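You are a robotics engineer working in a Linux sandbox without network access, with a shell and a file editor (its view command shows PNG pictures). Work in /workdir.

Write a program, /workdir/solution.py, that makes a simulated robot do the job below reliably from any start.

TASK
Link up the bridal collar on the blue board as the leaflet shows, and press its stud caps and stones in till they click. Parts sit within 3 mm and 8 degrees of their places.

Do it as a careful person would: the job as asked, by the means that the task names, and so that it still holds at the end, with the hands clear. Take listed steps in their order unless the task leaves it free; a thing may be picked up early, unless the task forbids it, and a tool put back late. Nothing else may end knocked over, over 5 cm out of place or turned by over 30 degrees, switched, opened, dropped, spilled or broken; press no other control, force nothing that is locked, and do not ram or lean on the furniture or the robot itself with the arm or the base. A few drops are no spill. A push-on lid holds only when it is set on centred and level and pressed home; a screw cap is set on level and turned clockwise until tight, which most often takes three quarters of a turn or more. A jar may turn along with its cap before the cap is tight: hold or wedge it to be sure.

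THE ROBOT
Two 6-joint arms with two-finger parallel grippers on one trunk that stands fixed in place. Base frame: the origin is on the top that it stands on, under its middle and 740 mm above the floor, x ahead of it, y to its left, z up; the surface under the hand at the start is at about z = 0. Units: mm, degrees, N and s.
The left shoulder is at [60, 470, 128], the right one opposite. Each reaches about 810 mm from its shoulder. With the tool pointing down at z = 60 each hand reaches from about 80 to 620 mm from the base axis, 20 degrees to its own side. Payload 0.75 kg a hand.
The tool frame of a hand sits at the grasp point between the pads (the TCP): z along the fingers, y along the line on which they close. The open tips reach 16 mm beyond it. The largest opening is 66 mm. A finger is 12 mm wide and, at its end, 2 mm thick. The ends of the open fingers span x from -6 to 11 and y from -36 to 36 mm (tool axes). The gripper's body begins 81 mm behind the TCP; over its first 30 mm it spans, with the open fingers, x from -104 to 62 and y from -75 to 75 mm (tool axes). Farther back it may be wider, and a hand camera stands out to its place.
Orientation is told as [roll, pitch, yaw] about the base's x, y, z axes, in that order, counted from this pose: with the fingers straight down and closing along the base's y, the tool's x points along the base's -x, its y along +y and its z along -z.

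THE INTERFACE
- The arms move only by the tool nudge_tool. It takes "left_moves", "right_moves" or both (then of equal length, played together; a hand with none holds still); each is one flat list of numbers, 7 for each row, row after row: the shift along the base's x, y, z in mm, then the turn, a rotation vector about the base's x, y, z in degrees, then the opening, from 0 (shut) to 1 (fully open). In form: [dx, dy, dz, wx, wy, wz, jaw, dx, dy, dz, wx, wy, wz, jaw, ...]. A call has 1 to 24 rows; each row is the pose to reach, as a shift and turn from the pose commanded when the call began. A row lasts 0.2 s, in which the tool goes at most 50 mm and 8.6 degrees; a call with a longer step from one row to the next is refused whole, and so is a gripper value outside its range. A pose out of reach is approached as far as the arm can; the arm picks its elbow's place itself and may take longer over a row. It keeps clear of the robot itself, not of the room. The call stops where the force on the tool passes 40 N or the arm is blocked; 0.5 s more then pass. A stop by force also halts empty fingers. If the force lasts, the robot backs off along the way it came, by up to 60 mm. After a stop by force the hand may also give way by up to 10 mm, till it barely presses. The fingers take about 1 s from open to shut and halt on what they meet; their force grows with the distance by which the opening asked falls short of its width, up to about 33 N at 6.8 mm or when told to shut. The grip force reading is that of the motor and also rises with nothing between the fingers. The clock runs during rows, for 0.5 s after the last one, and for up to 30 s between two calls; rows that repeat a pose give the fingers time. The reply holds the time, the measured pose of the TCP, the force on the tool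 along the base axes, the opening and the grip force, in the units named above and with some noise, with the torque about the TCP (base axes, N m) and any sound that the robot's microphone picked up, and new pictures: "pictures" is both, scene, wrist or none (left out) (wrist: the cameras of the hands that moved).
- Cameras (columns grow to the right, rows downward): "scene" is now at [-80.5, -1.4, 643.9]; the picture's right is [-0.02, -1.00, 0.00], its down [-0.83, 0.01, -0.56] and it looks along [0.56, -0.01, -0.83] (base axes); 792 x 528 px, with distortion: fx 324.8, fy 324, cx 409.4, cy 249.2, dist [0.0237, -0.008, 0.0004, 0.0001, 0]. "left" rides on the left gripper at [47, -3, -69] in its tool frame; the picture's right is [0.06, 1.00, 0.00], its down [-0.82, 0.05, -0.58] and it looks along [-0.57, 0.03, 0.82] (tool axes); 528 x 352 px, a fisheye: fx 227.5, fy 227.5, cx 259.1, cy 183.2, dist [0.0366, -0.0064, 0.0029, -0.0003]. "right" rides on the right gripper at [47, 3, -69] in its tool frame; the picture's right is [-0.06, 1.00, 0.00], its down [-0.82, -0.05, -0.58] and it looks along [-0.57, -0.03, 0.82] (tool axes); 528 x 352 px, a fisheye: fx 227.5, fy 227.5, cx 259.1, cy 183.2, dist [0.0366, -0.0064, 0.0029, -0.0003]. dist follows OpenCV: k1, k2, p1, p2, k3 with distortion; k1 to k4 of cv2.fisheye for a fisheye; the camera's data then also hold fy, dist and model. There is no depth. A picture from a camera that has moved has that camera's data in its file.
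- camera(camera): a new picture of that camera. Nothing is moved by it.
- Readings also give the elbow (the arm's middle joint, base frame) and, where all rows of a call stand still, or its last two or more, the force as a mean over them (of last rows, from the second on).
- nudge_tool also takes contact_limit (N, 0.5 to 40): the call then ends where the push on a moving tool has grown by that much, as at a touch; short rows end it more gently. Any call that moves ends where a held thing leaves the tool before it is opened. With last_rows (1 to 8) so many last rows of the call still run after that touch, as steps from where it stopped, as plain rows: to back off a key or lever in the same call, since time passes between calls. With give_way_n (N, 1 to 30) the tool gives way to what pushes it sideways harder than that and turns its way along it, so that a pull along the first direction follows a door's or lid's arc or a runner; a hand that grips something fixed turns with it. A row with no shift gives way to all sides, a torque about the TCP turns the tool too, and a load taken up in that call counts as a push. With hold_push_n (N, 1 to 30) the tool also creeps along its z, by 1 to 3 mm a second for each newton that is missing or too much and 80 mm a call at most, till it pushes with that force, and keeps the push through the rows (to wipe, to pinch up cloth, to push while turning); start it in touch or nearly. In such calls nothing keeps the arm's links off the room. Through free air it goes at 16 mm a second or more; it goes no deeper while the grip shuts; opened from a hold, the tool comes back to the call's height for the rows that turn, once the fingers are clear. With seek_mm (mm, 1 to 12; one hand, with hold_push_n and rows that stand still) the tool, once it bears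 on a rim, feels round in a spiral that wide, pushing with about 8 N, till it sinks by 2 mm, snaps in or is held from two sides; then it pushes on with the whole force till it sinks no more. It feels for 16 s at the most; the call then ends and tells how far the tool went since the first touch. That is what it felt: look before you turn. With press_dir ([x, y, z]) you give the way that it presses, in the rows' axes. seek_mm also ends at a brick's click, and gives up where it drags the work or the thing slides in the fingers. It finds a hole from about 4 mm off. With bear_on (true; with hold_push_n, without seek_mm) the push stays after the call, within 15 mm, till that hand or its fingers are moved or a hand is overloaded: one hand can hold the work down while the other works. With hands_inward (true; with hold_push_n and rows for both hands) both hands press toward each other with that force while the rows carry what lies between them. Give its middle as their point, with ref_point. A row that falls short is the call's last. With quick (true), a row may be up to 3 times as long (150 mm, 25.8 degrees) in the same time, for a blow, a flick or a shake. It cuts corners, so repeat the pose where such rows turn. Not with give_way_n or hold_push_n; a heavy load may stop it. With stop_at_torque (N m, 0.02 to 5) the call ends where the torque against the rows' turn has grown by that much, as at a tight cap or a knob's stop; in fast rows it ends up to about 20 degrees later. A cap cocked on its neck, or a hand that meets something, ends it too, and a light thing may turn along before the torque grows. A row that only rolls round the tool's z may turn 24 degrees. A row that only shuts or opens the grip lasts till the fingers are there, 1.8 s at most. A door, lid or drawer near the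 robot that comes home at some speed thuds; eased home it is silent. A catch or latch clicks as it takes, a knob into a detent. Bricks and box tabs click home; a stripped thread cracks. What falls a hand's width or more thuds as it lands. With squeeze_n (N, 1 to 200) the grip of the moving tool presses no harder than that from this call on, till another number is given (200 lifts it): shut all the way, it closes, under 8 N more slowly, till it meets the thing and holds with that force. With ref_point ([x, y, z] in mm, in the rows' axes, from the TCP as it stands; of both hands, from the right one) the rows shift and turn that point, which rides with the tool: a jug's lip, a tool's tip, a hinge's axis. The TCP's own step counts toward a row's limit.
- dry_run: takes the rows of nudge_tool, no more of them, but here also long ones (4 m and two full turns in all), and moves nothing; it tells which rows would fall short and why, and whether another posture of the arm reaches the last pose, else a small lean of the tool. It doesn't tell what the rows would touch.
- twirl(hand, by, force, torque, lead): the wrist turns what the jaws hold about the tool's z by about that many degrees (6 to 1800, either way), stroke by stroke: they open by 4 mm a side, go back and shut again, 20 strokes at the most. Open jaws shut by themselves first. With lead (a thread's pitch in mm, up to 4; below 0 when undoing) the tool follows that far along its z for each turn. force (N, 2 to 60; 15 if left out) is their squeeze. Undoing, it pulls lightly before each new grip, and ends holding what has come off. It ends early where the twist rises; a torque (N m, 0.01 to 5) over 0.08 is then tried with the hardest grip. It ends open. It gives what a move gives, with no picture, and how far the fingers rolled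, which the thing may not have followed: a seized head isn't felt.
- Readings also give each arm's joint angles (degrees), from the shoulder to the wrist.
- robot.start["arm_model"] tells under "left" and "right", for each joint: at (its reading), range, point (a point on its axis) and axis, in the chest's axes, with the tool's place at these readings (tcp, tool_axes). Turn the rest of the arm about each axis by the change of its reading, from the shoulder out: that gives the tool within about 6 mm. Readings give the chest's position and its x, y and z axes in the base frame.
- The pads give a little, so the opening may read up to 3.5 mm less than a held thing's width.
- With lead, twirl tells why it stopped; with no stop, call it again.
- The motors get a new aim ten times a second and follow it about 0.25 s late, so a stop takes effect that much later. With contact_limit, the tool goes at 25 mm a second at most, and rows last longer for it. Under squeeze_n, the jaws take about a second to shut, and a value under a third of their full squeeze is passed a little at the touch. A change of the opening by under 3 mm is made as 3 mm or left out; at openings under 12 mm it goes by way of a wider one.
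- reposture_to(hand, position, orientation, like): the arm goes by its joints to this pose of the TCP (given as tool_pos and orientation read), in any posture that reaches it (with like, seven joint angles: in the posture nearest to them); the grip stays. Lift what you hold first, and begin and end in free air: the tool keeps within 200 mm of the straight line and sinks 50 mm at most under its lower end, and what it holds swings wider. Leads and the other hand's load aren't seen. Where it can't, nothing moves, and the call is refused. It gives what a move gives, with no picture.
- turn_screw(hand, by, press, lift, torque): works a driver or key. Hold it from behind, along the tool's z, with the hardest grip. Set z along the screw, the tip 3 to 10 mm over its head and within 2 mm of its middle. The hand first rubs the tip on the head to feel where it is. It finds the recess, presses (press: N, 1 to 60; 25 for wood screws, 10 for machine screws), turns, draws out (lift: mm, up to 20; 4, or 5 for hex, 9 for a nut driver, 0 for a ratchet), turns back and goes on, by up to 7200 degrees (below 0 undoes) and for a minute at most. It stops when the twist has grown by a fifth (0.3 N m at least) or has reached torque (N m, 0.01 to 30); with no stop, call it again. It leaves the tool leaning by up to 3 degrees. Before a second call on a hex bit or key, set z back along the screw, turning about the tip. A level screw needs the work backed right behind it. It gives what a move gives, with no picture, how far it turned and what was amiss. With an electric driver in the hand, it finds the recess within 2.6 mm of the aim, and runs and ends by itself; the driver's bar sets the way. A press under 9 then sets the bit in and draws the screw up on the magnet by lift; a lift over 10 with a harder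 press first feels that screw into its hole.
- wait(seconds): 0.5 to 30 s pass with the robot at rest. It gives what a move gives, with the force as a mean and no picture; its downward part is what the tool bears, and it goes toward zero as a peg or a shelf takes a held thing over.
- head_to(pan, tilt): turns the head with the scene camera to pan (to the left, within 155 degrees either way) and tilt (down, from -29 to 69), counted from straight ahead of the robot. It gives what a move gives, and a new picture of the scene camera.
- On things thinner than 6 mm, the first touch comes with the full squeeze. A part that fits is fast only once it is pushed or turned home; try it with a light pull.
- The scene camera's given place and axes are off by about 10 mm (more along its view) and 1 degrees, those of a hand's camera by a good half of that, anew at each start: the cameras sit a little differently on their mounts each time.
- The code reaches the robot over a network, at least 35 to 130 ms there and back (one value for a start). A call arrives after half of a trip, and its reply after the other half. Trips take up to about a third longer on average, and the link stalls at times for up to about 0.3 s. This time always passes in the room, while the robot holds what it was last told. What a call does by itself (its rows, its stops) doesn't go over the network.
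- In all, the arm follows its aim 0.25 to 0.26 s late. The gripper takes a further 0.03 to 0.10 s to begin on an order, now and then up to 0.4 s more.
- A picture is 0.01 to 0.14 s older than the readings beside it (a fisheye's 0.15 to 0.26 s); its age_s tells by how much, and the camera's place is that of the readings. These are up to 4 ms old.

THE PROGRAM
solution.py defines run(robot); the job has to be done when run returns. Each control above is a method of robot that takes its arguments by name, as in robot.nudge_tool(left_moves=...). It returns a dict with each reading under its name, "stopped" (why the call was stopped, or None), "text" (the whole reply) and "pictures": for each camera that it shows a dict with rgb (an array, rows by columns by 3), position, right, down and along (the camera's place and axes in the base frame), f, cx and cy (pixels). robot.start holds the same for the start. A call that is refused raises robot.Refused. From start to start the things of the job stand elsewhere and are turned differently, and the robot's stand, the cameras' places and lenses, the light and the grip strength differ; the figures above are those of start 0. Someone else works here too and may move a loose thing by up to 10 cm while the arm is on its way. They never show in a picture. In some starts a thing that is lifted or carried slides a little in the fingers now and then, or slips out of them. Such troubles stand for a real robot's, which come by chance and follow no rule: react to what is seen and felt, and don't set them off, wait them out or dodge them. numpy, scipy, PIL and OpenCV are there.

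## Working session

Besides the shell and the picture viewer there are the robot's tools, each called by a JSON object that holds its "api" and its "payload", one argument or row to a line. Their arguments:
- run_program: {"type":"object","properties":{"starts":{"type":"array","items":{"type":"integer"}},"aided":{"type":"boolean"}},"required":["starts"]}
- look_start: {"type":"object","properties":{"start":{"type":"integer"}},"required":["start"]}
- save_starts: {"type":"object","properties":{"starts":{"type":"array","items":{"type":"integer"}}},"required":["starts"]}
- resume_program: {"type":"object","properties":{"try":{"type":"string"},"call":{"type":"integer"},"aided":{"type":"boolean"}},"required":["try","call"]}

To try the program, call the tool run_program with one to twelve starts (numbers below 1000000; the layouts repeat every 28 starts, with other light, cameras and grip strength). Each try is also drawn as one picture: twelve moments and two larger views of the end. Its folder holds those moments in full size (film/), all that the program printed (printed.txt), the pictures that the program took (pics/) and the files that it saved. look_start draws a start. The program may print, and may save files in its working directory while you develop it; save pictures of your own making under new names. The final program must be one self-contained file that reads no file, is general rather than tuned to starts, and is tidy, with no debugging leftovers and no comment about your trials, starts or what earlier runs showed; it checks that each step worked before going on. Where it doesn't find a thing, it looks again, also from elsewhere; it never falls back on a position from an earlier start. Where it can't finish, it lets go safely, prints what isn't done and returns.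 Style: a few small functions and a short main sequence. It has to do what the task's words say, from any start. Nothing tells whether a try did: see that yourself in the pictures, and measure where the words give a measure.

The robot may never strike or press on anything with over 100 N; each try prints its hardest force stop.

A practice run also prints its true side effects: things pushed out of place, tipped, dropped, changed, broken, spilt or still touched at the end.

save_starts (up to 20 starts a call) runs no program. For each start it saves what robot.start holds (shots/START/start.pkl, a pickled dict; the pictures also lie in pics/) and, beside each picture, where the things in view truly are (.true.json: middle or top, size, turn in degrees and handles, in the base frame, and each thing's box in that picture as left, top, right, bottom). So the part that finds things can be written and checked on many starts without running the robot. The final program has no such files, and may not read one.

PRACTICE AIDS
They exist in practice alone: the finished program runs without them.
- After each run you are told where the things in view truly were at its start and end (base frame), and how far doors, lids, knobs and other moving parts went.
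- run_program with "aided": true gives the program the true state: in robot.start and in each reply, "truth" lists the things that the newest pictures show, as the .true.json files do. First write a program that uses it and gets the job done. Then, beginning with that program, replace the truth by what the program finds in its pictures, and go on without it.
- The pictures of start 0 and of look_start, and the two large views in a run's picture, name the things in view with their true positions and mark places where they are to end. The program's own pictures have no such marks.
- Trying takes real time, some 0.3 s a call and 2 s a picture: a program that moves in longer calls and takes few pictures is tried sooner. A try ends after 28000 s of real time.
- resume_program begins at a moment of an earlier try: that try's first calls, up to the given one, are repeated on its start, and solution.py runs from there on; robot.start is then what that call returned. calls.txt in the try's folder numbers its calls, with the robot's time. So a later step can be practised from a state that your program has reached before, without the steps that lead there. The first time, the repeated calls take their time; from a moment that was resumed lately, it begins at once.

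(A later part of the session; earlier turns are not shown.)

```bash
cd /workdir && cat src/c_sight.py
```

```text
# ---------------------------------------------------------------- pictures

class View:
    """A picture taken from pose T, scaled so that the grey table reads about 1 in each colour."""

    def __init__(self, picture, T, grey=(100, 100, 100)):
        self.lens, self.T, self.grey = picture, T, grey
        self.rgb = picture["rgb"].astype(np.float32) / np.float32(grey)
        self.hidden = np.zeros(self.rgb.shape[:2], np.uint8)
        if picture["model"] == "fisheye":
            self.hidden = 1 - cv2.circle(self.hidden, (round(picture["cx"]), round(picture["cy"])), 255, 1, -1)

    def pixels(self, points):
        x, y, z = np.moveaxis(carry(inv(self.T), points), -1, 0)
        k, r = self.lens["dist"], np.hypot(x, y) + 1e-9
        if self.lens["model"] == "fisheye":
            angle = np.arctan2(r, z)
            scale = angle * np.polyval([*k[::-1], 1], angle ** 2) / r
        else:
            slope = np.minimum(r / np.maximum(z, 1e-3), 2)
            scale = slope * np.polyval([k[1], k[0], 1], slope ** 2) / r
        return np.stack([self.lens["f"] * scale * x + self.lens["cx"], self.lens["fy"] * scale * y + self.lens["cy"]], -1)

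    def hide(self, points, margin=2):
        hull = cv2.convexHull(self.pixels(points).round().astype(np.int32))
        cv2.polylines(cv2.fillPoly(self.hidden, [hull], 1), [hull], True, 1, 2 * margin)

    def without(self, things, margin=2):
        view = copy.copy(self)
        view.hidden = self.hidden.copy()
        for part, T in things:
            for hull in part.hulls:
                view.hide(carry(T, hull), margin)
        return view

    def colours(self, pixels):
        """The colours at an array of pixel positions; NaN where nothing is seen."""
        shown = np.where(self.hidden[..., None], np.float32(np.nan), self.rgb)
        return cv2.remap(shown, pixels.astype(np.float32), None, cv2.INTER_LINEAR, borderValue=(np.nan,) * 3)

    def from_above(self, middle, half, step=1.0):
        """A level map round a point, with y down its rows: its points and their colours."""
        x, y = np.meshgrid(*[np.arange(-size, size + 0.01, step) for size in np.broadcast_to(half, 2)])
        points = np.dstack([x, y, 0 * x]) + middle
        return points, self.colours(self.pixels(points))


def find_edges(view, shade, pixels, normals, reach):
    """How far along each normal the shade falls off (or a thin white line lies), and how sharply."""
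    steps = np.arange(-reach - 4, reach + 4.1, 0.5)
    colours = view.colours(pixels[:, None] + normals[:, None] * steps[:, None])
    if shade == "line":
        level = colours[..., ::2].min(-1)
        sharp = (level - (np.roll(level, 5, 1) + np.roll(level, -5, 1)) / 2) / 2
        sharp = ndimage.gaussian_filter1d(sharp, 1.0, radius=2)
    else:
        sharp = -2 * ndimage.gaussian_filter1d(colours @ SHADES[shade], 1.5, order=1, radius=4)
    if shade == "dark":
        sharp *= np.roll(colours.mean(-1), 5, 1) < 0.6
    best = np.nan_to_num(sharp * (1 - 0.4 * (steps / reach) ** 2))[:, 8:-8].argmax(1) + 8
    before, peak, after = np.take_along_axis(sharp, best[:, None] + (-1, 0, 1), 1).T
    offsets = steps[best] + 0.25 * (before - after) / np.minimum(before - 2 * peak + after, -1e-6)
    strength = np.where(abs(offsets - steps[best]) < 0.75, peak, 0)
    return np.nan_to_num(offsets), np.where(np.isnan(sharp[:, len(steps) // 2]), np.nan, strength)


def match(view, shape, T, reach):
    """Pair a shape's outline at pose T with the edges near it; also the share of its visible part that has one."""
    points, ways = shape.outline(carry(inv(T), view.T[:3, 3]))
    pixels = view.pixels(carry(T, points))
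    normals = unit(view.pixels(carry(T, points + 0.1 * ways)) - pixels)[:, ::-1] * (-1, 1)
    offsets, strength = find_edges(view, shape.shade, pixels, normals, reach)
    found = strength > 0.035
    seen = np.isfinite(strength).sum()
    share = (found & (abs(offsets) < shape.blur)).sum() / max(seen, len(points) / 4)
    return view, points[found], (pixels + normals * offsets[:, None])[found], normals[found], share


def fit(views, shape, start, spread, reaches=(6, 3, 2, 2)):
    """The pose near start (spread: its doubt, in its own axes) that lays a shape on the edges in the views."""
    def misses(x, pairs):
        T = start @ pose(*(x * spread).reshape(2, 3))
        return np.concatenate([((view.pixels(carry(T, points)) - pixels) * normals).sum(1)
                               for view, points, pixels, normals, _ in pairs])
    x = np.zeros(6)
    for reach in reaches:
        pairs = [match(view, shape, start @ pose(*(x * spread).reshape(2, 3)), reach) for view in views]
        for noise in np.array([0.6, 0.4, 0.25, 0.2]) * reach:
            miss = misses(x, pairs)
            J = np.transpose([(misses(x + 1e-3 * d, pairs) - miss) / 1e-3 for d in np.eye(6)])
            weight = 0.25 / (noise ** 2 + miss ** 2)
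            x -= np.linalg.solve(J.T * weight @ J + np.eye(6), J.T * weight @ miss + x)
    T = start @ pose(*(x * spread).reshape(2, 3))
    return T, min(match(view, shape, T, 1 + shape.blur)[-1] for view in views)


def best_fit(fits):
    return max(fits, key=lambda found: found[1])


def likeness(colours, shade):
    """How strongly each colour has a shade and no other."""
    r, g, b = np.moveaxis(np.nan_to_num(colours), -1, 0)
    return {"gold": np.minimum(np.minimum(g - b, 2 * (r - b)), 3 * (g - b) - 1.5 * (r - g)),
            "red": np.minimum(r - g, r - g - 3 * (g - b)), "green": g - np.maximum(r, b), "blue": b - np.maximum(r, g),
            "white": np.minimum(np.minimum(r, g), b)}[shade]


def peaks(score, apart, count=6):
    tops = np.argwhere((score == ndimage.maximum_filter(score, apart)) & (score > 0))
    return [tuple(top) for top in tops[np.argsort(-score[tuple(tops.T)])][:count]]


def spot_round(view, part, middle, half):
    """Likely poses of a stone or cap on the level through middle, each after its score."""
    points, colours = view.from_above(np.add(middle, (0, 0, 0.7 * part.height)), half, 1.5)
    level = cv2.GaussianBlur(likeness(colours, part.shade), (0, 0), part.radius / 4)
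    size = round((part.radius + 11) / 1.5)
    ring = cv2.circle(np.zeros((2 * size + 1,) * 2, np.uint8), (size, size), size, 1)
    score = level - np.maximum(cv2.dilate(level, ring), np.median(level[np.isfinite(colours[..., 0])]))
    return [(score[top] / part.contrast, flat(*points[top][:2], middle[2])) for top in peaks(score, 13)]


def spot_plate(view, part, middle, half, step=2.0):
    """Likely poses of a plate on the level through middle, each after its score."""
    points, colours = view.from_above(np.add(middle, (0, 0, 2)), half, step)
    level = np.clip(likeness(colours, "gold") / 0.7, 0, 1)
    size = 2 * round(80 / step) + 1
    inside = cv2.resize(part.stencil.astype(np.float32), (size, size), interpolation=cv2.INTER_AREA)
    outside = cv2.dilate(inside, np.ones((2 * round(8 / step) + 1,) * 2)) - inside
    mask = inside / inside.sum() - outside / outside.sum()
    yaws = np.arange(0, 360, 6)
    scores = np.array([cv2.filter2D(level, -1, ndimage.rotate(mask, -yaw, reshape=False, order=1),
                                    borderType=cv2.BORDER_CONSTANT) for yaw in yaws])
    score, found = scores.max(0), []
    for top in peaks(score - 0.2, round(50 / step), 10):
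        start = flat(*points[top][:2], middle[2], yaws[scores[(...,) + top].argmax()])
        T, share = fit([view], part, start, (3, 3, 5, 1, 1, 5), (4, 2, 2))
        found.append((share, flat(*T[:2, 3], middle[2], yaw_of(T))))
    return found


def spot_board(view):
    """The pose of the felt in a picture of the whole table."""
    points, colours = view.from_above((260, 0, FELT_HEIGHT), (260, 400), 2.0)
    blue = (likeness(colours, "blue") > 0.1 * np.nan_to_num(colours[..., 2])).astype(np.float32)
    inside = cv2.blur(blue, tuple(FELT[::-1].astype(int)))
    start = flat(*points[np.unravel_index(inside.argmax(), inside.shape)], -90)
    return fit([view], FELT_EDGE, start, (20, 20, 12, 1.2, 1.2, 10), (12, 6, 3, 2, 2))


def spot_leaflets(view, board):
    """Points on the leaflets that lean at the back of the table, found from the bright edges at their feet."""
    points, colours = view.from_above((540, 0, 0), (200, 620), 4.0)
    level = ndimage.median_filter(likeness(colours, "white"), (15, 1))
    rise = (level[:, 3:] > 1.2 * level[:, :-3]) & (level[:, :-3] > 0.55) & (level[:, 3:] > 1.1)
    rise &= (abs(carry(inv(board), points[:, 3:])[..., :2]) > FELT + 35).any(-1)
    first = ndimage.grey_closing(np.where(rise.any(1), rise.argmax(1), rise.shape[1]), 15)
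    outline, seen = points[np.arange(len(points)), first + 1], first < rise.shape[1]
    straight = abs(first - [np.roll(first, 3), np.roll(first, -3)]) < 3
    feet, corners = outline[seen & straight.any(0)], outline[seen & (straight[0] != straight[1])]
    faces = [feet + (0.45 * height, 0, height) for height in range(0, 270, 15)]
    sides = [corners + (back, 0, height) for back in range(15, 140, 20) for height in range(0, 2 * back, 25)]
    return np.concatenate(faces + sides)
```

```bash
cd /workdir && cat src/d_arm.py src/e_bench.py
```

```text
# ---------------------------------------------------------------- one arm

LINKS = ((0, 0, 0), (0, 0, 0), (59.55, 0, 300), (0, 0, 300), (0, 0, 0), (0, 0, 0))
JOINT_AXES = np.eye(3)[[2, 1, 1, 2, 1, 2]]
WRIST, TOOL_POINT = np.array([2.7, 0, 216.3]), np.array([2.7, 0, 16.6])     # in the hand's frame
JOINT_RANGE = (-170, -100, 4, -170, 0, -173), (170, 68, 172, 170, 124, 173)
STIFFNESS = np.array([6000, 6000, 6000, 1000, 1000, 1000])                 # N mm for a degree
FULL_OPENING, FULL_STRETCH, SAFE_HEIGHT, LANE = 66.0, 594.0, 70.0, (230.0, 320.0)


def camera_pose(picture):
    T = pose(picture["position"])
    T[:3, :3] = Rotation.from_matrix(np.transpose([picture[axis] for axis in ("right", "down", "along")])).as_matrix()
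    return T


def way_out(T):
    """The poses that lead a hand from T up to a safe height, away from the robot's stand and into the lane."""
    up = backed(T, max(SAFE_HEIGHT - T[2, 3], 0) / T[2, 2])
    out = pose((*unit(up[:2, 3]) * max(195 - np.linalg.norm(up[:2, 3]), 0), 0)) @ up
    return [up, out, pose((np.clip(out[0, 3], *LANE) - out[0, 3], 0, 0)) @ out]


class Arm:
    """An arm that is moved by its joint angles, with their errors and their play made up for."""

    def __init__(self, robot, side):
        self.robot, self.side = robot, side
        self.shoulder = np.array([60.0, 470.0 if side == "left" else -470.0, 128.0])
        self.rest = flat(300, self.shoulder[1], 210)
        self.base, self.offsets, self.flange = np.eye(4), np.zeros(6), np.eye(4)
        self.play = np.array([(0, 0.2), (-0.9, 1.1), (-0.3, 0.4), (0, 0.25), (0, 0.3), (0, 0.25)])  # middle, half width
        self.play_doubt = np.array([np.diag([0.3, 0.3 * half]) ** 2 for half in self.play[:, 1]])
        self.opening, self.grey, self.clicks = FULL_OPENING, (100, 100, 100), 0
        self.part = self.held = self.source = None          # the part in work, its pose in the hand and where it lay
        self.read(robot.start)
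        self.aim = self.q
        self.mount = inv(self.hand()) @ camera_pose(robot.start["pictures"][side])

    def forward(self, q):
        T = pose(self.shoulder)
        for link, axis, angle in zip(LINKS, JOINT_AXES, q):
            T = T @ pose(link, axis * angle)
        return T @ pose(turn=(0, 180, 0)) @ pose(-WRIST)

    def inverse(self, T, limit=1000.0):
        x, y, z = carry(T, WRIST) - self.shoulder
        upper, fore, kink = np.linalg.norm(LINKS[2]), LINKS[3][2], np.arctan2(LINKS[2][0], LINKS[2][2])
        out = min(np.hypot(x, y), np.sqrt(limit ** 2 - z ** 2))
        bend = np.arccos(np.clip((out ** 2 + z ** 2 - upper ** 2 - fore ** 2) / (2 * upper * fore), -1, 1))
        lift = np.arctan2(out, z) - np.arctan2(fore * np.sin(bend), upper + fore * np.cos(bend))
        q = np.degrees([np.arctan2(y, x), lift - kink, bend + kink])
        R = inv(pose(turn=(0, 0, q[0])) @ pose(turn=(0, q[1] + q[2], 0))) @ T @ pose(turn=(0, 180, 0))
        return np.r_[q, np.degrees([np.arctan2(R[1, 2], R[0, 2]), np.arccos(R[2, 2]), np.arctan2(R[2, 1], -R[2, 0])])]

    def hand(self, q=None):
        """Where the hand truly is."""
        return self.base @ self.forward((self.q if q is None else q) + self.offsets) @ self.flange

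    def joints(self, T):
        """The joint readings that put the hand at T, or as near to it as the arm stretches."""
        return self.inverse(inv(self.base) @ T @ inv(self.flange), FULL_STRETCH) - self.offsets

    def stretch(self, T):
        return np.linalg.norm(carry(inv(self.base) @ T, WRIST) - self.shoulder)

    def bearing(self, point):
        x, y, _ = point - carry(self.base, self.shoulder)
        return np.degrees(np.arctan2(y, x))

    def read(self, reply):
        self.readings = [reply[f"{self.side}_{name}"] for name in ("tool_pos", "orientation", "joint angles")]
        T = pose(self.readings[0])
        T[:3, :3] = Rotation.from_euler("xyz", self.readings[1], degrees=True).as_matrix()
        self.q = self.inverse(T @ pose(-TOOL_POINT))
        self.width = reply[self.side + "_grip_width"]
        self.force = np.array(reply[self.side + "_contact_force"])
        heard = str(reply.get("heard"))
        self.clicks += heard.count("snap") + heard.count("click") - heard.count("pop")

    def anchor(self):
        """Make the pose that the arm reads its commanded pose, from which all rows count."""
        self.aim, (position, orientation, angles) = self.q, self.readings
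        self.read(self.robot.reposture_to(hand=self.side, position=position, orientation=orientation, like=angles))

    def holds(self):
        return self.part is not None and self.opening == 0 and -4 < self.width - self.part.width < 1.5

    def look(self, masked=True):
        view = View(self.robot.camera(camera=self.side)["pictures"][self.side], self.hand() @ self.mount, self.grey)
        for side in (1, -1) if masked else ():
            view.hide(carry(self.hand(), (FINGER_HULL + (0, self.width / 2, 0)) * (1, side, 1)))
        return view

    def row(self, start, end):
        return gap(*(self.forward(q) @ pose(TOOL_POINT) for q in (end, start)))

    def nudge(self, path, **options):
        """One call through some joint aims; tell why it was stopped, if it was."""
        rows = [np.r_[self.row(self.aim, q), self.opening / FULL_OPENING] for q in path]
        reply = self.robot.nudge_tool(**{self.side + "_moves": np.ravel(rows).tolist()}, **options)
        self.read(reply)
        self.aim = self.q if reply["stopped"] else path[-1]
        if not reply["stopped"] and (options or "out of reach" in reply["text"] or abs(self.aim - self.q).max() > 8):
            self.anchor()
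        return reply["stopped"]

    def command(self, aims):
        """Play a list of joint aims, split into rows and calls of the allowed length."""
        aims = list(np.clip(aims, *JOINT_RANGE))
        while aims:
            path = [self.aim]
            while aims and len(path) <= 24:
                q = aims.pop(0)
                while (np.linalg.norm(self.row(path[-1], q).reshape(2, 3), axis=1) > (46, 8.2)).any():
                    aims.insert(0, q)
                    q = (path[-1] + q) / 2
                path.append(q)
            if why := self.nudge(path[1:]):
                raise Trouble(f"the {self.side} arm was stopped: {why}")

    def follow(self, path, free=True):
        """Lead the joints through a list of angles, each aim set beyond its angle by the joint's play."""
        start, last, lead, way, aims = self.q, self.q, self.aim - self.q, np.zeros(6), []
        for q in path:
            way = np.where(abs(q - last) > 0.01, np.sign(q - last), way)
            lead = np.where(way != 0, self.play[:, 0] + way * self.play[:, 1], lead)
            aims.append(q + lead)
            last = q
        self.command(aims + aims[-1:])
        if free:
            self.learn_play(way, np.linalg.norm(self.q[:3] - start[:3]))

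    def learn_play(self, way, travel):
        for j, (half, doubt) in enumerate(zip(self.play[:, 1], self.play_doubt)):
            doubt += np.diag([1.0, 0.3]) * 0.001 * (1 + min(travel, 40)) * half
            row = np.array([1, way[j]]) * abs(way[j])
            gain = doubt @ row / (row @ doubt @ row + 0.02 * half)
            self.play[j] += gain * (self.aim[j] - self.q[j] - row @ self.play[j])
            self.play[j, 1] = np.clip(self.play[j, 1], 0.05, 2.0)
            doubt -= np.outer(gain, row @ doubt)

    def route(self, poses, step):
        """Joint angles along straight lines through some poses, with the wrist turning evenly."""
        path, A = [self.q], self.hand()
        for B in poses:
            if B is not poses[-1] and np.allclose(A, B):
                continue
            qa, qb = path[-1], self.joints(B)
            ends = carry(A, WRIST), carry(B, WRIST)
            count = int(max(np.linalg.norm(ends[1] - ends[0]) / step, abs(qb - qa)[3:].max() / 7)) + 1
            for wrist, even in zip(np.linspace(*ends, count + 1)[1:], np.linspace(qa, qb, count + 1)[1:]):
                q = np.r_[self.joints(pose(wrist - carry(B, WRIST)) @ B)[:3], even[3:]]
                q[4] += (even - q)[1:3].sum()
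                path.append(q)
            A = B
        return path[1:]

    def go(self, T, within=2.0, via=(), step=35.0):
        """Move the hand to T, and mend its place till it is that near; tell if it is."""
        self.follow(self.route([*via, T], step))
        goal = self.joints(T)
        for _ in range(6):
            miss = gap(self.hand(goal), self.hand())
            if np.linalg.norm(miss[:3]) < within and abs(miss[3:]).max() < 0.5 + within / 2:
                return True
            self.follow([np.where(abs(goal - self.q) > (0.04, 0.06, 0.08, 0.15, 0.15, 0.4), goal, self.q)])
        return False

    def travel(self, T, within=3.0):
        """Move to T above the things on the table, and do the long moves and the turns in the clear lane."""
        close = apart(T, self.hand()) < 45 and abs(self.joints(T) - self.q)[3:].max() < 20
        return self.go(T, within, [] if close else way_out(self.hand()) + way_out(T)[::-1])

    def bear(self, T, force):
        """Aim the hand down at T so that it would press straight down with that force there."""
        goal = self.joints(T)
        way = np.sign(goal - self.joints(raised(T, 5)))
        rise = np.array([self.hand(goal + 0.01 * turn)[2, 3] - self.hand(goal)[2, 3] for turn in np.eye(6)]) / 0.01
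        aim = goal + self.play[:, 0] + way * (0, 1, 1, 0, 1, 0) * self.play[:, 1] - np.degrees(rise) * force / STIFFNESS
        self.command([*np.linspace(self.aim, aim, 4)[1:], aim])

    def seek(self, width):
        """Feel round for the hole under the held part, and push the part in."""
        self.nudge([self.aim] * 2, hold_push_n=9, seek_mm=width, press_dir=[0, 0, -1])

    def set_opening(self, opening):
        self.opening = min(opening, FULL_OPENING)
        self.command([self.aim] * 2)

    def calibrate(self, sightings):
        """Fit the arm's errors to pairs of joint readings and true camera poses; tell if they explain these."""
        spread = np.array([25, 25, 5, 3] + [3] * 4 + [1, 1, 1, 0.5, 0.5, 3])

        def misses(x):
            errors = x * spread
            self.base = pose(self.shoulder) @ flat(*errors[:4]) @ pose(-self.shoulder)
            self.offsets, self.flange = np.r_[0, errors[4:8], 0], pose(errors[8:11], errors[11:])
            return np.concatenate([x] + [gap(self.hand(q) @ self.mount, T) / np.repeat([0.4, 0.15], 3)
                                         for q, T in sightings])
        rest = misses(optimize.least_squares(misses, np.zeros(14), loss="soft_l1", f_scale=3).x)[14:]
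        note("calibration", self.side, len(sightings), np.percentile(abs(rest), 90), abs(rest).max())
        return np.percentile(abs(rest), 90) < 4



# ---------------------------------------------------------------- the bench

# From where a hand looks at the board: so far back, aside and up, with so much lean, roll and turn.
SIGHTING_POSES = ((60, 0, 170, 12, 0, 0), (150, 0, 130, 30, 0, 0), (40, 50, 110, 5, -18, 30), (40, -50, 110, 5, 18, -30),
                  (0, 20, 75, 0, 0, -80), (0, -20, 75, 0, 0, 80), (20, 0, 70, 0, 0, 0), (110, 0, 220, 15, 0, 0),
                  (90, 0, 70, 35, 0, 0))


def grey_of(view, y):
    """The colour of the bare table as this view's camera sees it."""
    return np.nanmedian(view.from_above((280, y, 0), (130, 110), 4)[1], (0, 1)) * view.grey


class Bench:
    """The arms and all that is known of the table. Its frame is the one in which the board was first seen."""

    def __init__(self, robot):
        self.robot = robot
        self.arms = [Arm(robot, side) for side in ("left", "right")]
        self.laid, self.seated = {}, []         # the plates on the board by name; the caps and stones in them
        self.last_spot = None                   # where the part in work has left the fingers

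    def make_way(self, worker=None):
        for arm in self.arms:
            if arm is not worker and apart(arm.hand(), arm.rest) + abs(arm.hand() - arm.rest)[2, 3] > 50:
                arm.travel(arm.rest, 30)

    def scene(self):
        self.make_way()
        return View(self.robot.camera(camera="scene")["pictures"]["scene"], self.scene_pose, self.scene_grey)

    def on_felt(self, T, margin=0.0):
        return (abs(carry(inv(self.board), T[:3, 3])[:2]) < FELT + margin).all()

    def loose(self, view, part, middle, half):
        """Where a view seems to show a part lying free, on the table or on the felt; the likeliest first."""
        spot, found = spot_plate if isinstance(part, Plate) else spot_round, []
        for height in (0, FELT_HEIGHT):
            for score, T in spot(view, part, (*middle, height), half):
                printed = np.linalg.norm(np.cross(self.leaflets - T[:3, 3], unit((view.T - T)[:3, 3])), axis=1).min() < 9
                used = any(apart(T, S) < 9 for _, S in (self.laid.values() if spot is spot_plate else self.seated))
                if score > 0.55 and (self.on_felt(T) if height else not self.on_felt(T, 8)) and not (printed or used):
                    found.append((score, T))
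        note("loose", part.name, [(round(s, 2), *T[:3, 3].round().tolist()) for s, T in sorted(found, key=lambda hit: -hit[0])])
        return [T for _, T in sorted(found, key=lambda hit: -hit[0])]

    def obstacles(self):
        rim = carry(self.board, np.concatenate([FELT_EDGE.points * size for size in (1.01, 1.07)]) + (0, 0, 3))
        stand = [ring((0, 0, 0), 35, range(0, 330, 15)), ring((0, 0, 0), 55, [15])]
        placed = [ring(T[:3, 3], part.radius, [part.height - 4]) for part, T in self.seated]
        spikes = [carry(T, plate.spikes) for plate, T in self.laid.values()]
        return np.concatenate([self.leaflets, rim, carry(self.arms[0].base, np.concatenate(stand)), *placed, *spikes])

    def free_spots(self, part):
        """Poses in which a part can lie on the felt, clear of the collar and of the pins round its marks."""
        taken = [(plate, inv(mark)) for name, (plate, mark) in PLACES.items() if plate is not LINK or name in self.laid]
        for x, y, yaw in np.ndindex(23, 19, 12):
            T = flat(10 * x - 110, 10 * y - 90, 0, 30 * yaw)
            rim = carry(T, np.insert(part.rim, 2, 0, 1))
            if (abs(rim[:, :2]) < FELT - 8).all() and min(plate.distance(carry(S, rim)) for plate, S in taken) > 8:
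                yield self.board @ T

    def board_in(self, view):
        """The board's pose as a close view shows it, so that the arm's last error drops out."""
        T, share = fit([view.without(self.laid.values())], MARKS, self.board, (2, 2, 0.3, 0.1, 0.1, 0.5), (5, 3, 2, 2))
        note("board in", gap(T, self.board), share)
        return on_level(T, FELT_HEIGHT) if share > 0.6 else self.board

    def refresh(self, view):
        """Measure the laid plates anew, each with all else that lies in the way blanked out."""
        for name, (plate, T) in self.laid.items():
            rest = [thing for other, thing in self.laid.items() if other != name] + self.seated
            S, share = fit([view.without(rest)], plate, T, (1.5, 1.5, 0.3, 0.3, 0.3, 1), (5, 3, 2, 2))
            note("refresh", name, gap(S, T), share)
            if share > 0.7:
                self.laid[name] = plate, on_level(S, FELT_HEIGHT)


def survey(bench):
    """Find the board and the leaflets with the head's camera."""
    bench.make_way()
    for pan, tilt in ((0, 62), (-15, 55), (15, 55)):
        picture = bench.robot.head_to(pan=pan, tilt=tilt)["pictures"]["scene"]
        bench.scene_grey = grey_of(View(picture, camera_pose(picture)), -330)
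        view = View(picture, camera_pose(picture), bench.scene_grey)
        T, share = spot_board(view)
        if share > 0.6:
            bench.board = on_level(T, FELT_HEIGHT)
            bench.scene_pose = view.T = bench.board @ inv(T) @ view.T
            bench.leaflets = spot_leaflets(view, bench.board)
            return
    raise Trouble("the blue board is not in sight")


def tie_to_fingers(arm):
    """Find where the hand's camera sits from the edges of its own fingers."""
    view, edges = arm.look(masked=False), finger_edges(FULL_OPENING)
    starts = [arm.hand() @ pose(np.multiply(corner, (6, 7, 8)) - (6, 7, 8)) for corner in np.ndindex(3, 3, 3)][::2]
    T, share = best_fit(fit([view], edges, start, (5, 5, 7, 0.7, 0.7, 0.7), (30, 20, 10, 5, 3, 2, 2)) for start in starts)
    note("fingers", gap(T, arm.hand()), share)
    if share > 0.75:
        arm.mount = inv(T) @ view.T
    return share > 0.75


def tie_to_board(bench, arm):
    """Look at the board from several postures and fit the arm's errors to what is seen."""
    bench.make_way()
    arm.grey = grey_of(arm.look(), 0.75 * arm.shoulder[1])
    middle, sightings, agree = bench.board[:3, 3], [], False
    distance = np.linalg.norm((middle - arm.shoulder)[:2])
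    for back, aside, height, lean, roll, turn in SIGHTING_POSES:
        T = flat(*middle[:2], height, arm.bearing(middle)) @ pose((-max(back, distance - 540), aside, 0))
        T = T @ pose(turn=(0, -lean, 0)) @ pose(turn=(roll, 0, 0)) @ flat(0, 0, 0, turn)
        if clearance(T, FULL_OPENING, bench.obstacles()) < 20:
            continue
        arm.travel(T, 30)
        if not sightings and not tie_to_fingers(arm):
            continue
        view = arm.look()
        B, _ = fit([view], FELT_EDGE, bench.board, (20, 20, 20, 4, 4, 4), (45, 25, 12, 6, 3))
        B, share = fit([view], MARKS, B, (3, 3, 3, 1, 1, 1), (5, 3, 2, 2))
        if share > 0.7:
            sightings.append((arm.q, bench.board @ inv(B) @ view.T))
            agree = arm.calibrate(sightings)
    if len(sightings) < 4 or not agree:
        raise Trouble(f"the {arm.side} camera could not be tied to the board")
    note("calibrated", arm.side, gap(arm.base, np.eye(4)), arm.offsets, gap(arm.flange, np.eye(4)))
```

```bash
cd /workdir && cat src/f_fetch.py src/g_job.py src/z_dev.py
```

```text
# ---------------------------------------------------------------- choosing a grasp

UNFIT, NOTHING = 60.0, np.zeros((0, 3))


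def cheapest(options):
    return min(options, key=lambda option: option[0])


def strain(arm, hand, opening, obstacles):
    """How awkward a hand pose is; UNFIT or more where it is out of reach or has no room."""
    stretch, (bend, roll) = arm.stretch(raised(hand, 15)), abs(arm.joints(hand)[4:])
    out = (hand[:3, 3] - carry(arm.base, arm.shoulder))[:2]
    off_base = np.linalg.norm(out) - 100 - 35 * np.exp(-3.3 * hand[:2, 2] @ unit(out)) - 37 * min(roll / 45, 1)
    room = min(clearance(hand, opening, obstacles), off_base)
    beyond = max(stretch - FULL_STRETCH, bend - 115, roll - 165, 0)
    return (0.15 * max(stretch - 560, 0) + 0.006 * roll + 0.2 * tilt_of(hand)
            + 0.1 * max(10 - room, 0) ** 2 + 10 * (room < 0) + (UNFIT + beyond) * (beyond > 0))


def near(points, T):
    return np.r_[points[np.linalg.norm(points - T[:3, 3], axis=1) < 280], [(0, 0, -999)]]


def best_place(arm, part, held, places, obstacles):
    """The least strain with which the held part is put at one of some places, and that place."""
    obstacles = obstacles[np.linalg.norm((obstacles - carry(places[0], part.grip))[:, :2], axis=1) > part.width / 2 + 3]
    return cheapest((strain(arm, T @ inv(held), part.width + 6, obstacles), T) for T in places)


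def best_grasp(bench, arm, part, T, clutter, places, leans):
    """The strain and the pose in the hand of the best grasp on a part at T that also suits one of some places."""
    grip, obstacles = carry(T, part.grip), bench.obstacles()
    around, there = near(np.concatenate([obstacles, carry(T, part.spikes), clutter]), T), near(obstacles, bench.board)
    hands = [flat(*grip + (0, 0, lean / 15), arm.bearing(grip) + yaw) @ pose(turn=(0, side * lean, 0))
             for lean in leans for side in {1, -1 if lean else 1} for yaw in range(0, 360, 15)]
    costs = [strain(arm, hand, part.width + 11, around) for hand in hands]
    best = np.inf, None
    for index in np.argsort(costs):
        if costs[index] < min(best[0], UNFIT) or best[1] is None:
            held = inv(hands[index]) @ T
            best = cheapest([best, (costs[index] + best_place(arm, part, held, places, there)[0], held)])
    return best


def plan(bench, arms, part, T, places, clutter=NOTHING):
    """The best way to take a part from T: its strain, the part's pose in the hand, the arm and where it can go then.

    That is one of its places, or else a spot on the felt from which the arm nearest to those can take it upright.
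    """
    def reach(arm, S):
        return arm.stretch(S @ flat(*part.grip))
    ways = [(*best_grasp(bench, arm, part, T, clutter, places, (0, 10, 20)), arm, places)
            for arm in arms if reach(arm, places[0]) < FULL_STRETCH - 14]
    if all(way[0] > 9 for way in ways):
        taker = min(bench.arms, key=lambda arm: reach(arm, places[0]))
        spots = list(bench.free_spots(part))
        for arm in arms:
            good = sorted(spots, key=lambda S: max(reach(arm, S), reach(taker, S) + 20))[:48]
            cost, held = best_grasp(bench, arm, part, T, clutter, good, (0, 10, 20, 28, 35))
            rest, _ = best_grasp(bench, taker, part, good[0], NOTHING, places, (0, 10, 20))
            ways.append((cost + 5 + min(rest, 15), held, arm, good))
    cost, held, arm, goals = cheapest(ways)
    note("plan", part.name, arm.side, cost, "lean", tilt_of(held), "direct" if goals is places else "relay")
    return cheapest(ways)


# ---------------------------------------------------------------- finding a part

def measure(view, part, T):
    """The pose of a part that lies near T, or None."""
    spread, least = ((3, 3, 2, 2, 2, 3), 0.7) if isinstance(part, Plate) else ((3, 3, 0, 0, 0, 0), 0.55)
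    T, share = fit([view], part, T, spread)
    note("measure", part.name, gap(T, np.eye(4)), share)
    return T if share > least else None


def clutter_round(view, T):
    """Points on whatever a view shows standing near T."""
    points, colours = view.from_above(T[:3, 3] + (0, 0, 6), 45)
    odd = np.nan_to_num(colours - np.nanmedian(colours, (0, 1)))
    standing = ndimage.binary_opening((np.ptp(odd, axis=-1) > 0.22) | (odd.min(-1) > 0.35), np.ones((4, 4)))
    return points[::2, ::2][standing[::2, ::2]] + (0, 0, 6)


def guesses(bench, part):
    """Spots where a part may lie: where it left the fingers, then what the head sees, then what the hands see."""
    if bench.last_spot is not None:
        yield on_level(bench.last_spot, FELT_HEIGHT * bench.on_felt(bench.last_spot))
    tried = []
    for _ in range(3):
        seen = bench.loose(bench.scene(), part, (270, 0), (360, 740))
        fresh = [T for T in seen if all(apart(T, S) > 20 for S in tried)][:1]
        tried += fresh
        yield from fresh
    for out, bearings, lean in ((260, (75, 25, -15, -65), 25), (340, (-80, -50), 0)):
        for arm, bearing in itertools.product(bench.arms[::-1], bearings):
            T = flat(*arm.shoulder[:2], 170, bearing * np.sign(arm.shoulder[1])) @ pose((out, 0, 0), (0, lean, 0))
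            if clearance(T, FULL_OPENING, bench.obstacles()) > 20:
                yield from bench.loose(look_from(bench, arm, T), part, carry(T, (80, 0, 0))[:2], 240)[:1]


def look_from(bench, arm, T):
    bench.make_way(arm)
    arm.opening = FULL_OPENING
    arm.travel(T, 8)
    return arm.look()


def find(bench, part, places):
    """Look at the likely spots from close by; the arm that saw the part, the part's pose and the clutter round it."""
    for spot in guesses(bench, part):
        _, held, arm, _ = plan(bench, bench.arms, part, spot, places)
        view = look_from(bench, arm, backed(spot @ inv(held), 60))
        for guess in bench.loose(view, part, spot[:2, 3], 100)[:2]:
            T = measure(view, part, guess)
            if T is not None:
                return arm, T, clutter_round(view.without([(part, T), *bench.laid.values()], 5), T)
    raise Trouble(f"the {part.name} was not found")


# ---------------------------------------------------------------- handling a part

def check_hold(arm, view, slack=1.2):
    """Measure the held part in the fingers; tell if the view shows it well. A stone or cap must not have slid."""
    part = arm.part
    if not arm.holds():
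        raise Trouble(f"the {part.name} is not in the fingers")
    spread = (2, 1, 2, 2, 5, 4) if isinstance(part, Plate) else (1, 0.3, 0.2, 0, 0, 0)
    T, share = best_fit(fit([view], part, arm.hand() @ arm.held, spread, (wide, wide // 2, 3, 2, 2)) for wide in (6, 14))
    held = inv(arm.hand()) @ T
    note("in hand", part.name, gap(held, arm.held), share, arm.width)
    if share < 0.65:
        return False
    if isinstance(part, Round) and apart(held, arm.held) > slack:
        raise Trouble(f"the {part.name} has slid in the fingers")
    arm.held = held
    return True


def pick(arm, part, T, held):
    """Take the part at T, so that it has the pose held in the hand, and lift it."""
    arm.opening = part.width + 11
    arm.travel(backed(T @ inv(held), 20), 2)
    T = measure(arm.look(), part, T)
    if T is None:
        raise Trouble(f"the {part.name} is no longer there")
    arm.go(T @ inv(held), 1.7, step=10)
    arm.set_opening(0)
    arm.part, arm.source, arm.held = part, T, inv(arm.hand()) @ T
    note("at grasp", gap(arm.held, held))
    arm.held[1, 3] -= carry(arm.held, part.grip)[1]
    check_hold(arm, arm.look(), slack=4)
    arm.go(raised(arm.hand(), 25), 10, step=10)


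def let_go(arm):
    arm.set_opening(arm.width + 8)
    arm.go(raised(arm.hand(), 30), 10, step=10)


def lower(arm, T):
    arm.follow(arm.route([T @ inv(arm.held)], 2.5), free=False)


def land(arm, place, rim):
    """Lower the held part to its place; where it meets the rim at that height above it, feel round for the way in."""
    def height():
        note("land", np.zeros(2), gap(arm.hand() @ arm.held, place), arm.force)
        return gap(arm.hand() @ arm.held, place)[2]
    above = raised(place, rim + 5) @ inv(arm.held)
    for width in (3, 4):
        arm.go(above, 2.0, [raised(above, max(gap(arm.hand(), above)[2], 0))], step=10)
        for depth in (4, 6):
            lower(arm, raised(place, max(rim - depth, 0) - 0.5))
            if height() < rim / 2:
                return
        arm.seek(width)
        if height() < rim - 2:
            return
    raise Trouble(f"the {arm.part.name} does not go down into its place")


def set_down(bench, arm, T):
    """Carry the held part to a free spot and leave it there."""
    arm.travel(raised(T, 24) @ inv(arm.held), 3)
    if isinstance(arm.part, Plate):
        check_hold(arm, arm.look().without(bench.laid.values()))
    arm.go(raised(T, 8) @ inv(arm.held), 3, step=10)
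    lower(arm, raised(T, -1))
    let_go(arm)
    arm.part, bench.last_spot = None, T


def fetch(bench, part, places):
    """Find a part and bring it into a hand that reaches one of its places; that arm and that place."""
    for _ in range(4):
        arm, T, clutter = find(bench, part, places)
        cost, held, arm, goals = plan(bench, [arm], part, T, places, clutter)
        bench.last_spot = T
        if cost < UNFIT:
            pick(arm, part, T, held)
            place = best_place(arm, part, arm.held, goals, bench.obstacles())[1]
            if goals is places:
                return arm, place
            set_down(bench, arm, place)
    raise Trouble(f"no hand can bring the {part.name} to its place")

# ---------------------------------------------------------------- the job

def place_of(bench, name, board):
    """Where a plate is to go: on its mark, or for a link over the studs as they stand."""
    plate, mark = PLACES[name]
    if plate is not LINK:
        return board @ mark
    studs = np.array([(T @ seat)[:3, 3] for other, T in bench.laid.values() for _, seat in other.studs])
    eyes = carry(board @ mark, [(-LUG, 0, 0), (LUG, 0, 0)])
    a, b = (studs[np.linalg.norm(studs - eye, axis=1).argmin()] for eye in eyes)
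    note("studs apart", np.linalg.norm(a - b))
    return flat(*(a + b)[:2] / 2, FELT_HEIGHT, np.degrees(np.arctan2(*(b - a)[1::-1])))


def check_laid(bench, arm, name):
    plate, mark = PLACES[name]
    arm.set_opening(FULL_OPENING)
    view = arm.look()
    T = measure(view.without(bench.laid.values()), plate, bench.board @ mark)
    if T is None:
        raise Trouble(f"the {name} is not seen in its place")
    miss = gap(T, bench.board_in(view.without([(plate, T)])) @ mark)
    note("laid", name, miss)
    if np.linalg.norm(miss[:2]) > 2.4 or miss[2] > 2.5 or tilt_of(T) > 3 or abs(miss[5]) > 5:
        raise Trouble(f"the {name} does not lie flat on its mark")
    bench.laid[name] = plate, on_level(T, FELT_HEIGHT)


def lay(bench, name):
    """Lay a plate between its pins, or a link over its two studs."""
    plate = PLACES[name][0]
    arm, place = fetch(bench, plate, [place_of(bench, name, bench.board)])
    arm.travel(raised(place, 28) @ inv(arm.held), 2)
    view = arm.look()
    if not check_hold(arm, view.without(bench.laid.values())):
        raise Trouble(f"the {name} is not seen well in the fingers")
    view = view.without([(plate, arm.hand() @ arm.held)])
    bench.refresh(view)
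    land(arm, place_of(bench, name, bench.board_in(view)), 7.5 if plate is LINK else 4.7)
    let_go(arm)
    check_laid(bench, arm, name)


def press_home(bench, arm, part, place, clicks):
    """Press on a stone or cap with the shut fingers, harder and harder, till it has clicked."""
    tops = [raised(on_level(place, place[2, 3]), part.height) @ flat(0, 0, 0, yaw) for yaw in range(0, 360, 15)]
    obstacles = bench.obstacles()
    top = min(tops, key=lambda T: strain(arm, T, 0, obstacles) + 0.05 * abs(gap(T, arm.hand())[5]))
    arm.opening = 0
    arm.travel(raised(top, 6), 1.8)
    for force in (4, 11, 16, 21, 26, 31):
        arm.bear(top, force)
        height = gap(arm.hand(), top)[2]
        note("bear", force, gap(arm.hand(), top), arm.force, arm.clicks - clicks)
        if abs(height) > 4 or (arm.clicks > clicks and force > 10):
            break
    arm.go(raised(top, 30), 10, step=10)
    if arm.clicks <= clicks:
        raise Trouble(f"the {part.name} has not clicked in")


def press_in(bench, name, part, seat):
    """Set a stone or cap on its seat in a laid plate and press it home."""
    arm, place = fetch(bench, part, [bench.laid[name][1] @ seat @ flat(0, 0, 0, yaw) for yaw in range(0, 360, 15)])
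    aside = 30 * unit((carry(bench.board, (0, 70, 0)) - place[:3, 3])[:2])
    hovers = [pose((*shift, 22)) @ place @ inv(arm.held) for shift in (aside, (0, 0))]
    for hover in hovers if clearance(hovers[0], 0, bench.leaflets) > 5 else hovers[1:]:
        arm.travel(hover, 2)
        view = arm.look()
        seen = check_hold(arm, view)
        bench.refresh(view.without([(part, arm.hand() @ arm.held)]))
        if seen:
            break
    place, clicks = flat(*(bench.laid[name][1] @ seat)[:3, 3], yaw_of(place)), arm.clicks
    land(arm, place, STUD_TOP - CAP_SEAT if part is CAP else BEZEL_TOP - BEZEL_FLOOR)
    let_go(arm)
    press_home(bench, arm, part, place, clicks)
    bench.seated.append((part, place))


def tidy_up(bench):
    """Put back what a hand still holds, note where the part in work is, and take the hands clear."""
    for arm in bench.arms:
        if arm.holds():
            arm.go(raised(arm.hand(), 15), 10, step=10)
            set_down(bench, arm, arm.source)
        elif arm.part:
            arm.part, bench.last_spot = None, arm.hand() @ arm.held
        if arm.hand()[2, 3] < SAFE_HEIGHT:
            let_go(arm)
    bench.make_way()
    for arm in bench.arms:
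        arm.anchor()


def persist(bench, step, *arguments, tries=6):
    """Do a step, after any trouble anew; tell if it is done."""
    for attempt in range(tries):
        try:
            if attempt:
                tidy_up(bench)
            step(bench, *arguments)
            return True
        except (Trouble, bench.robot.Refused) as why:
            note("TROUBLE", why)
    return False


def list_steps(bench):
    steps = [("find the board", survey)]
    steps += [(f"tie the {arm.side} hand to the board", tie_to_board, arm) for arm in bench.arms]
    steps += [(f"lay the {name}", lay, name) for name in PLACES]
    for seats in ("studs", "bezels"):
        steps += [(f"press in a {part.name} on the {name}", press_in, name, part, seat)
                  for name, (plate, _) in PLACES.items() for part, seat in getattr(plate, seats)]
    return steps


def run(robot):
    bench = Bench(robot)
    persist(bench, tidy_up)
    steps = list_steps(bench)
    while steps and persist(bench, *steps[0][1:]):
        del steps[0]
        bench.last_spot = bench.arms[0].part = bench.arms[1].part = None
    persist(bench, tidy_up)
    print("Not done: " + "; ".join(step[0] for step in steps) if steps else "The collar is done.")


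# ---- development logging
import pickle as _pickle, time as _time, traceback as _tb, sys as _sys
LOG, FITS = [], []


NOTES = open('notes.txt', 'w')


def note(*a):
    if isinstance(a[0], str) and a[0].isupper():
        print('[%d]' % (len(LOG) - 1), *a)
    print('[%d]' % (len(LOG) - 1), *[round(float(x), 2) if isinstance(x, (float, np.floating)) else x for x in a], file=NOTES, flush=True)


class _Rec:
    def __init__(self, robot):
        self._r = robot
        self.start = robot.start
        self.Refused = robot.Refused
        self._keep('start', {}, robot.start)

    def _keep(self, name, kw, r):
        d = dict(r)
        d['pictures'] = {c: {k: v for k, v in p.items() if k != 'rgb'} for c, p in (r.get('pictures') or {}).items()}
        for p in (r.get('pictures') or {}).values():
            p['call'] = len(LOG)
        LOG.append((name, kw, d))
        extra = [l for l in r['text'].split('\n') if l and not l.startswith(('t:', 'left_', 'right_', 'left joints', 'right joints', 'chest', 'head', 'pictures'))]
        if extra and name not in ('camera', 'start'):
            note(' ' if extra == ['heard: snap'] else 'REPLY', 't=%s' % r.get('t'), extra)

    def __getattr__(self, name):
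        def call(**kw):
            r = getattr(self._r, name)(**kw)
            self._keep(name, kw, r)
            return r
        return call


_fit, _run = fit, run


def fit(views, shape, start, spread, *a, **k):
    T, share = _fit(views, shape, start, spread, *a, **k)
    FITS.append(dict(calls=[v.lens.get('call') for v in views], poses=[v.T for v in views], shape=getattr(shape, 'name', shape.shade), start=start, T=T,
                     share=share, spread=spread, by=_sys._getframe(1).f_code.co_name, grey=[(v.lens['rgb'].mean((0, 1)) / v.rgb.mean((0, 1))) for v in views],
                     hidden=[cv2.imencode('.png', v.hidden)[1] for v in views]))
    return T, share


def run(robot):
    np.set_printoptions(precision=2, suppress=True, linewidth=200)
    try:
        _run(_Rec(robot))
    finally:
        _pickle.dump(LOG, open('log.pkl', 'wb'))
        _pickle.dump(FITS, open('fits.pkl', 'wb'))
        print('cpu', round(_time.process_time(), 1))
```

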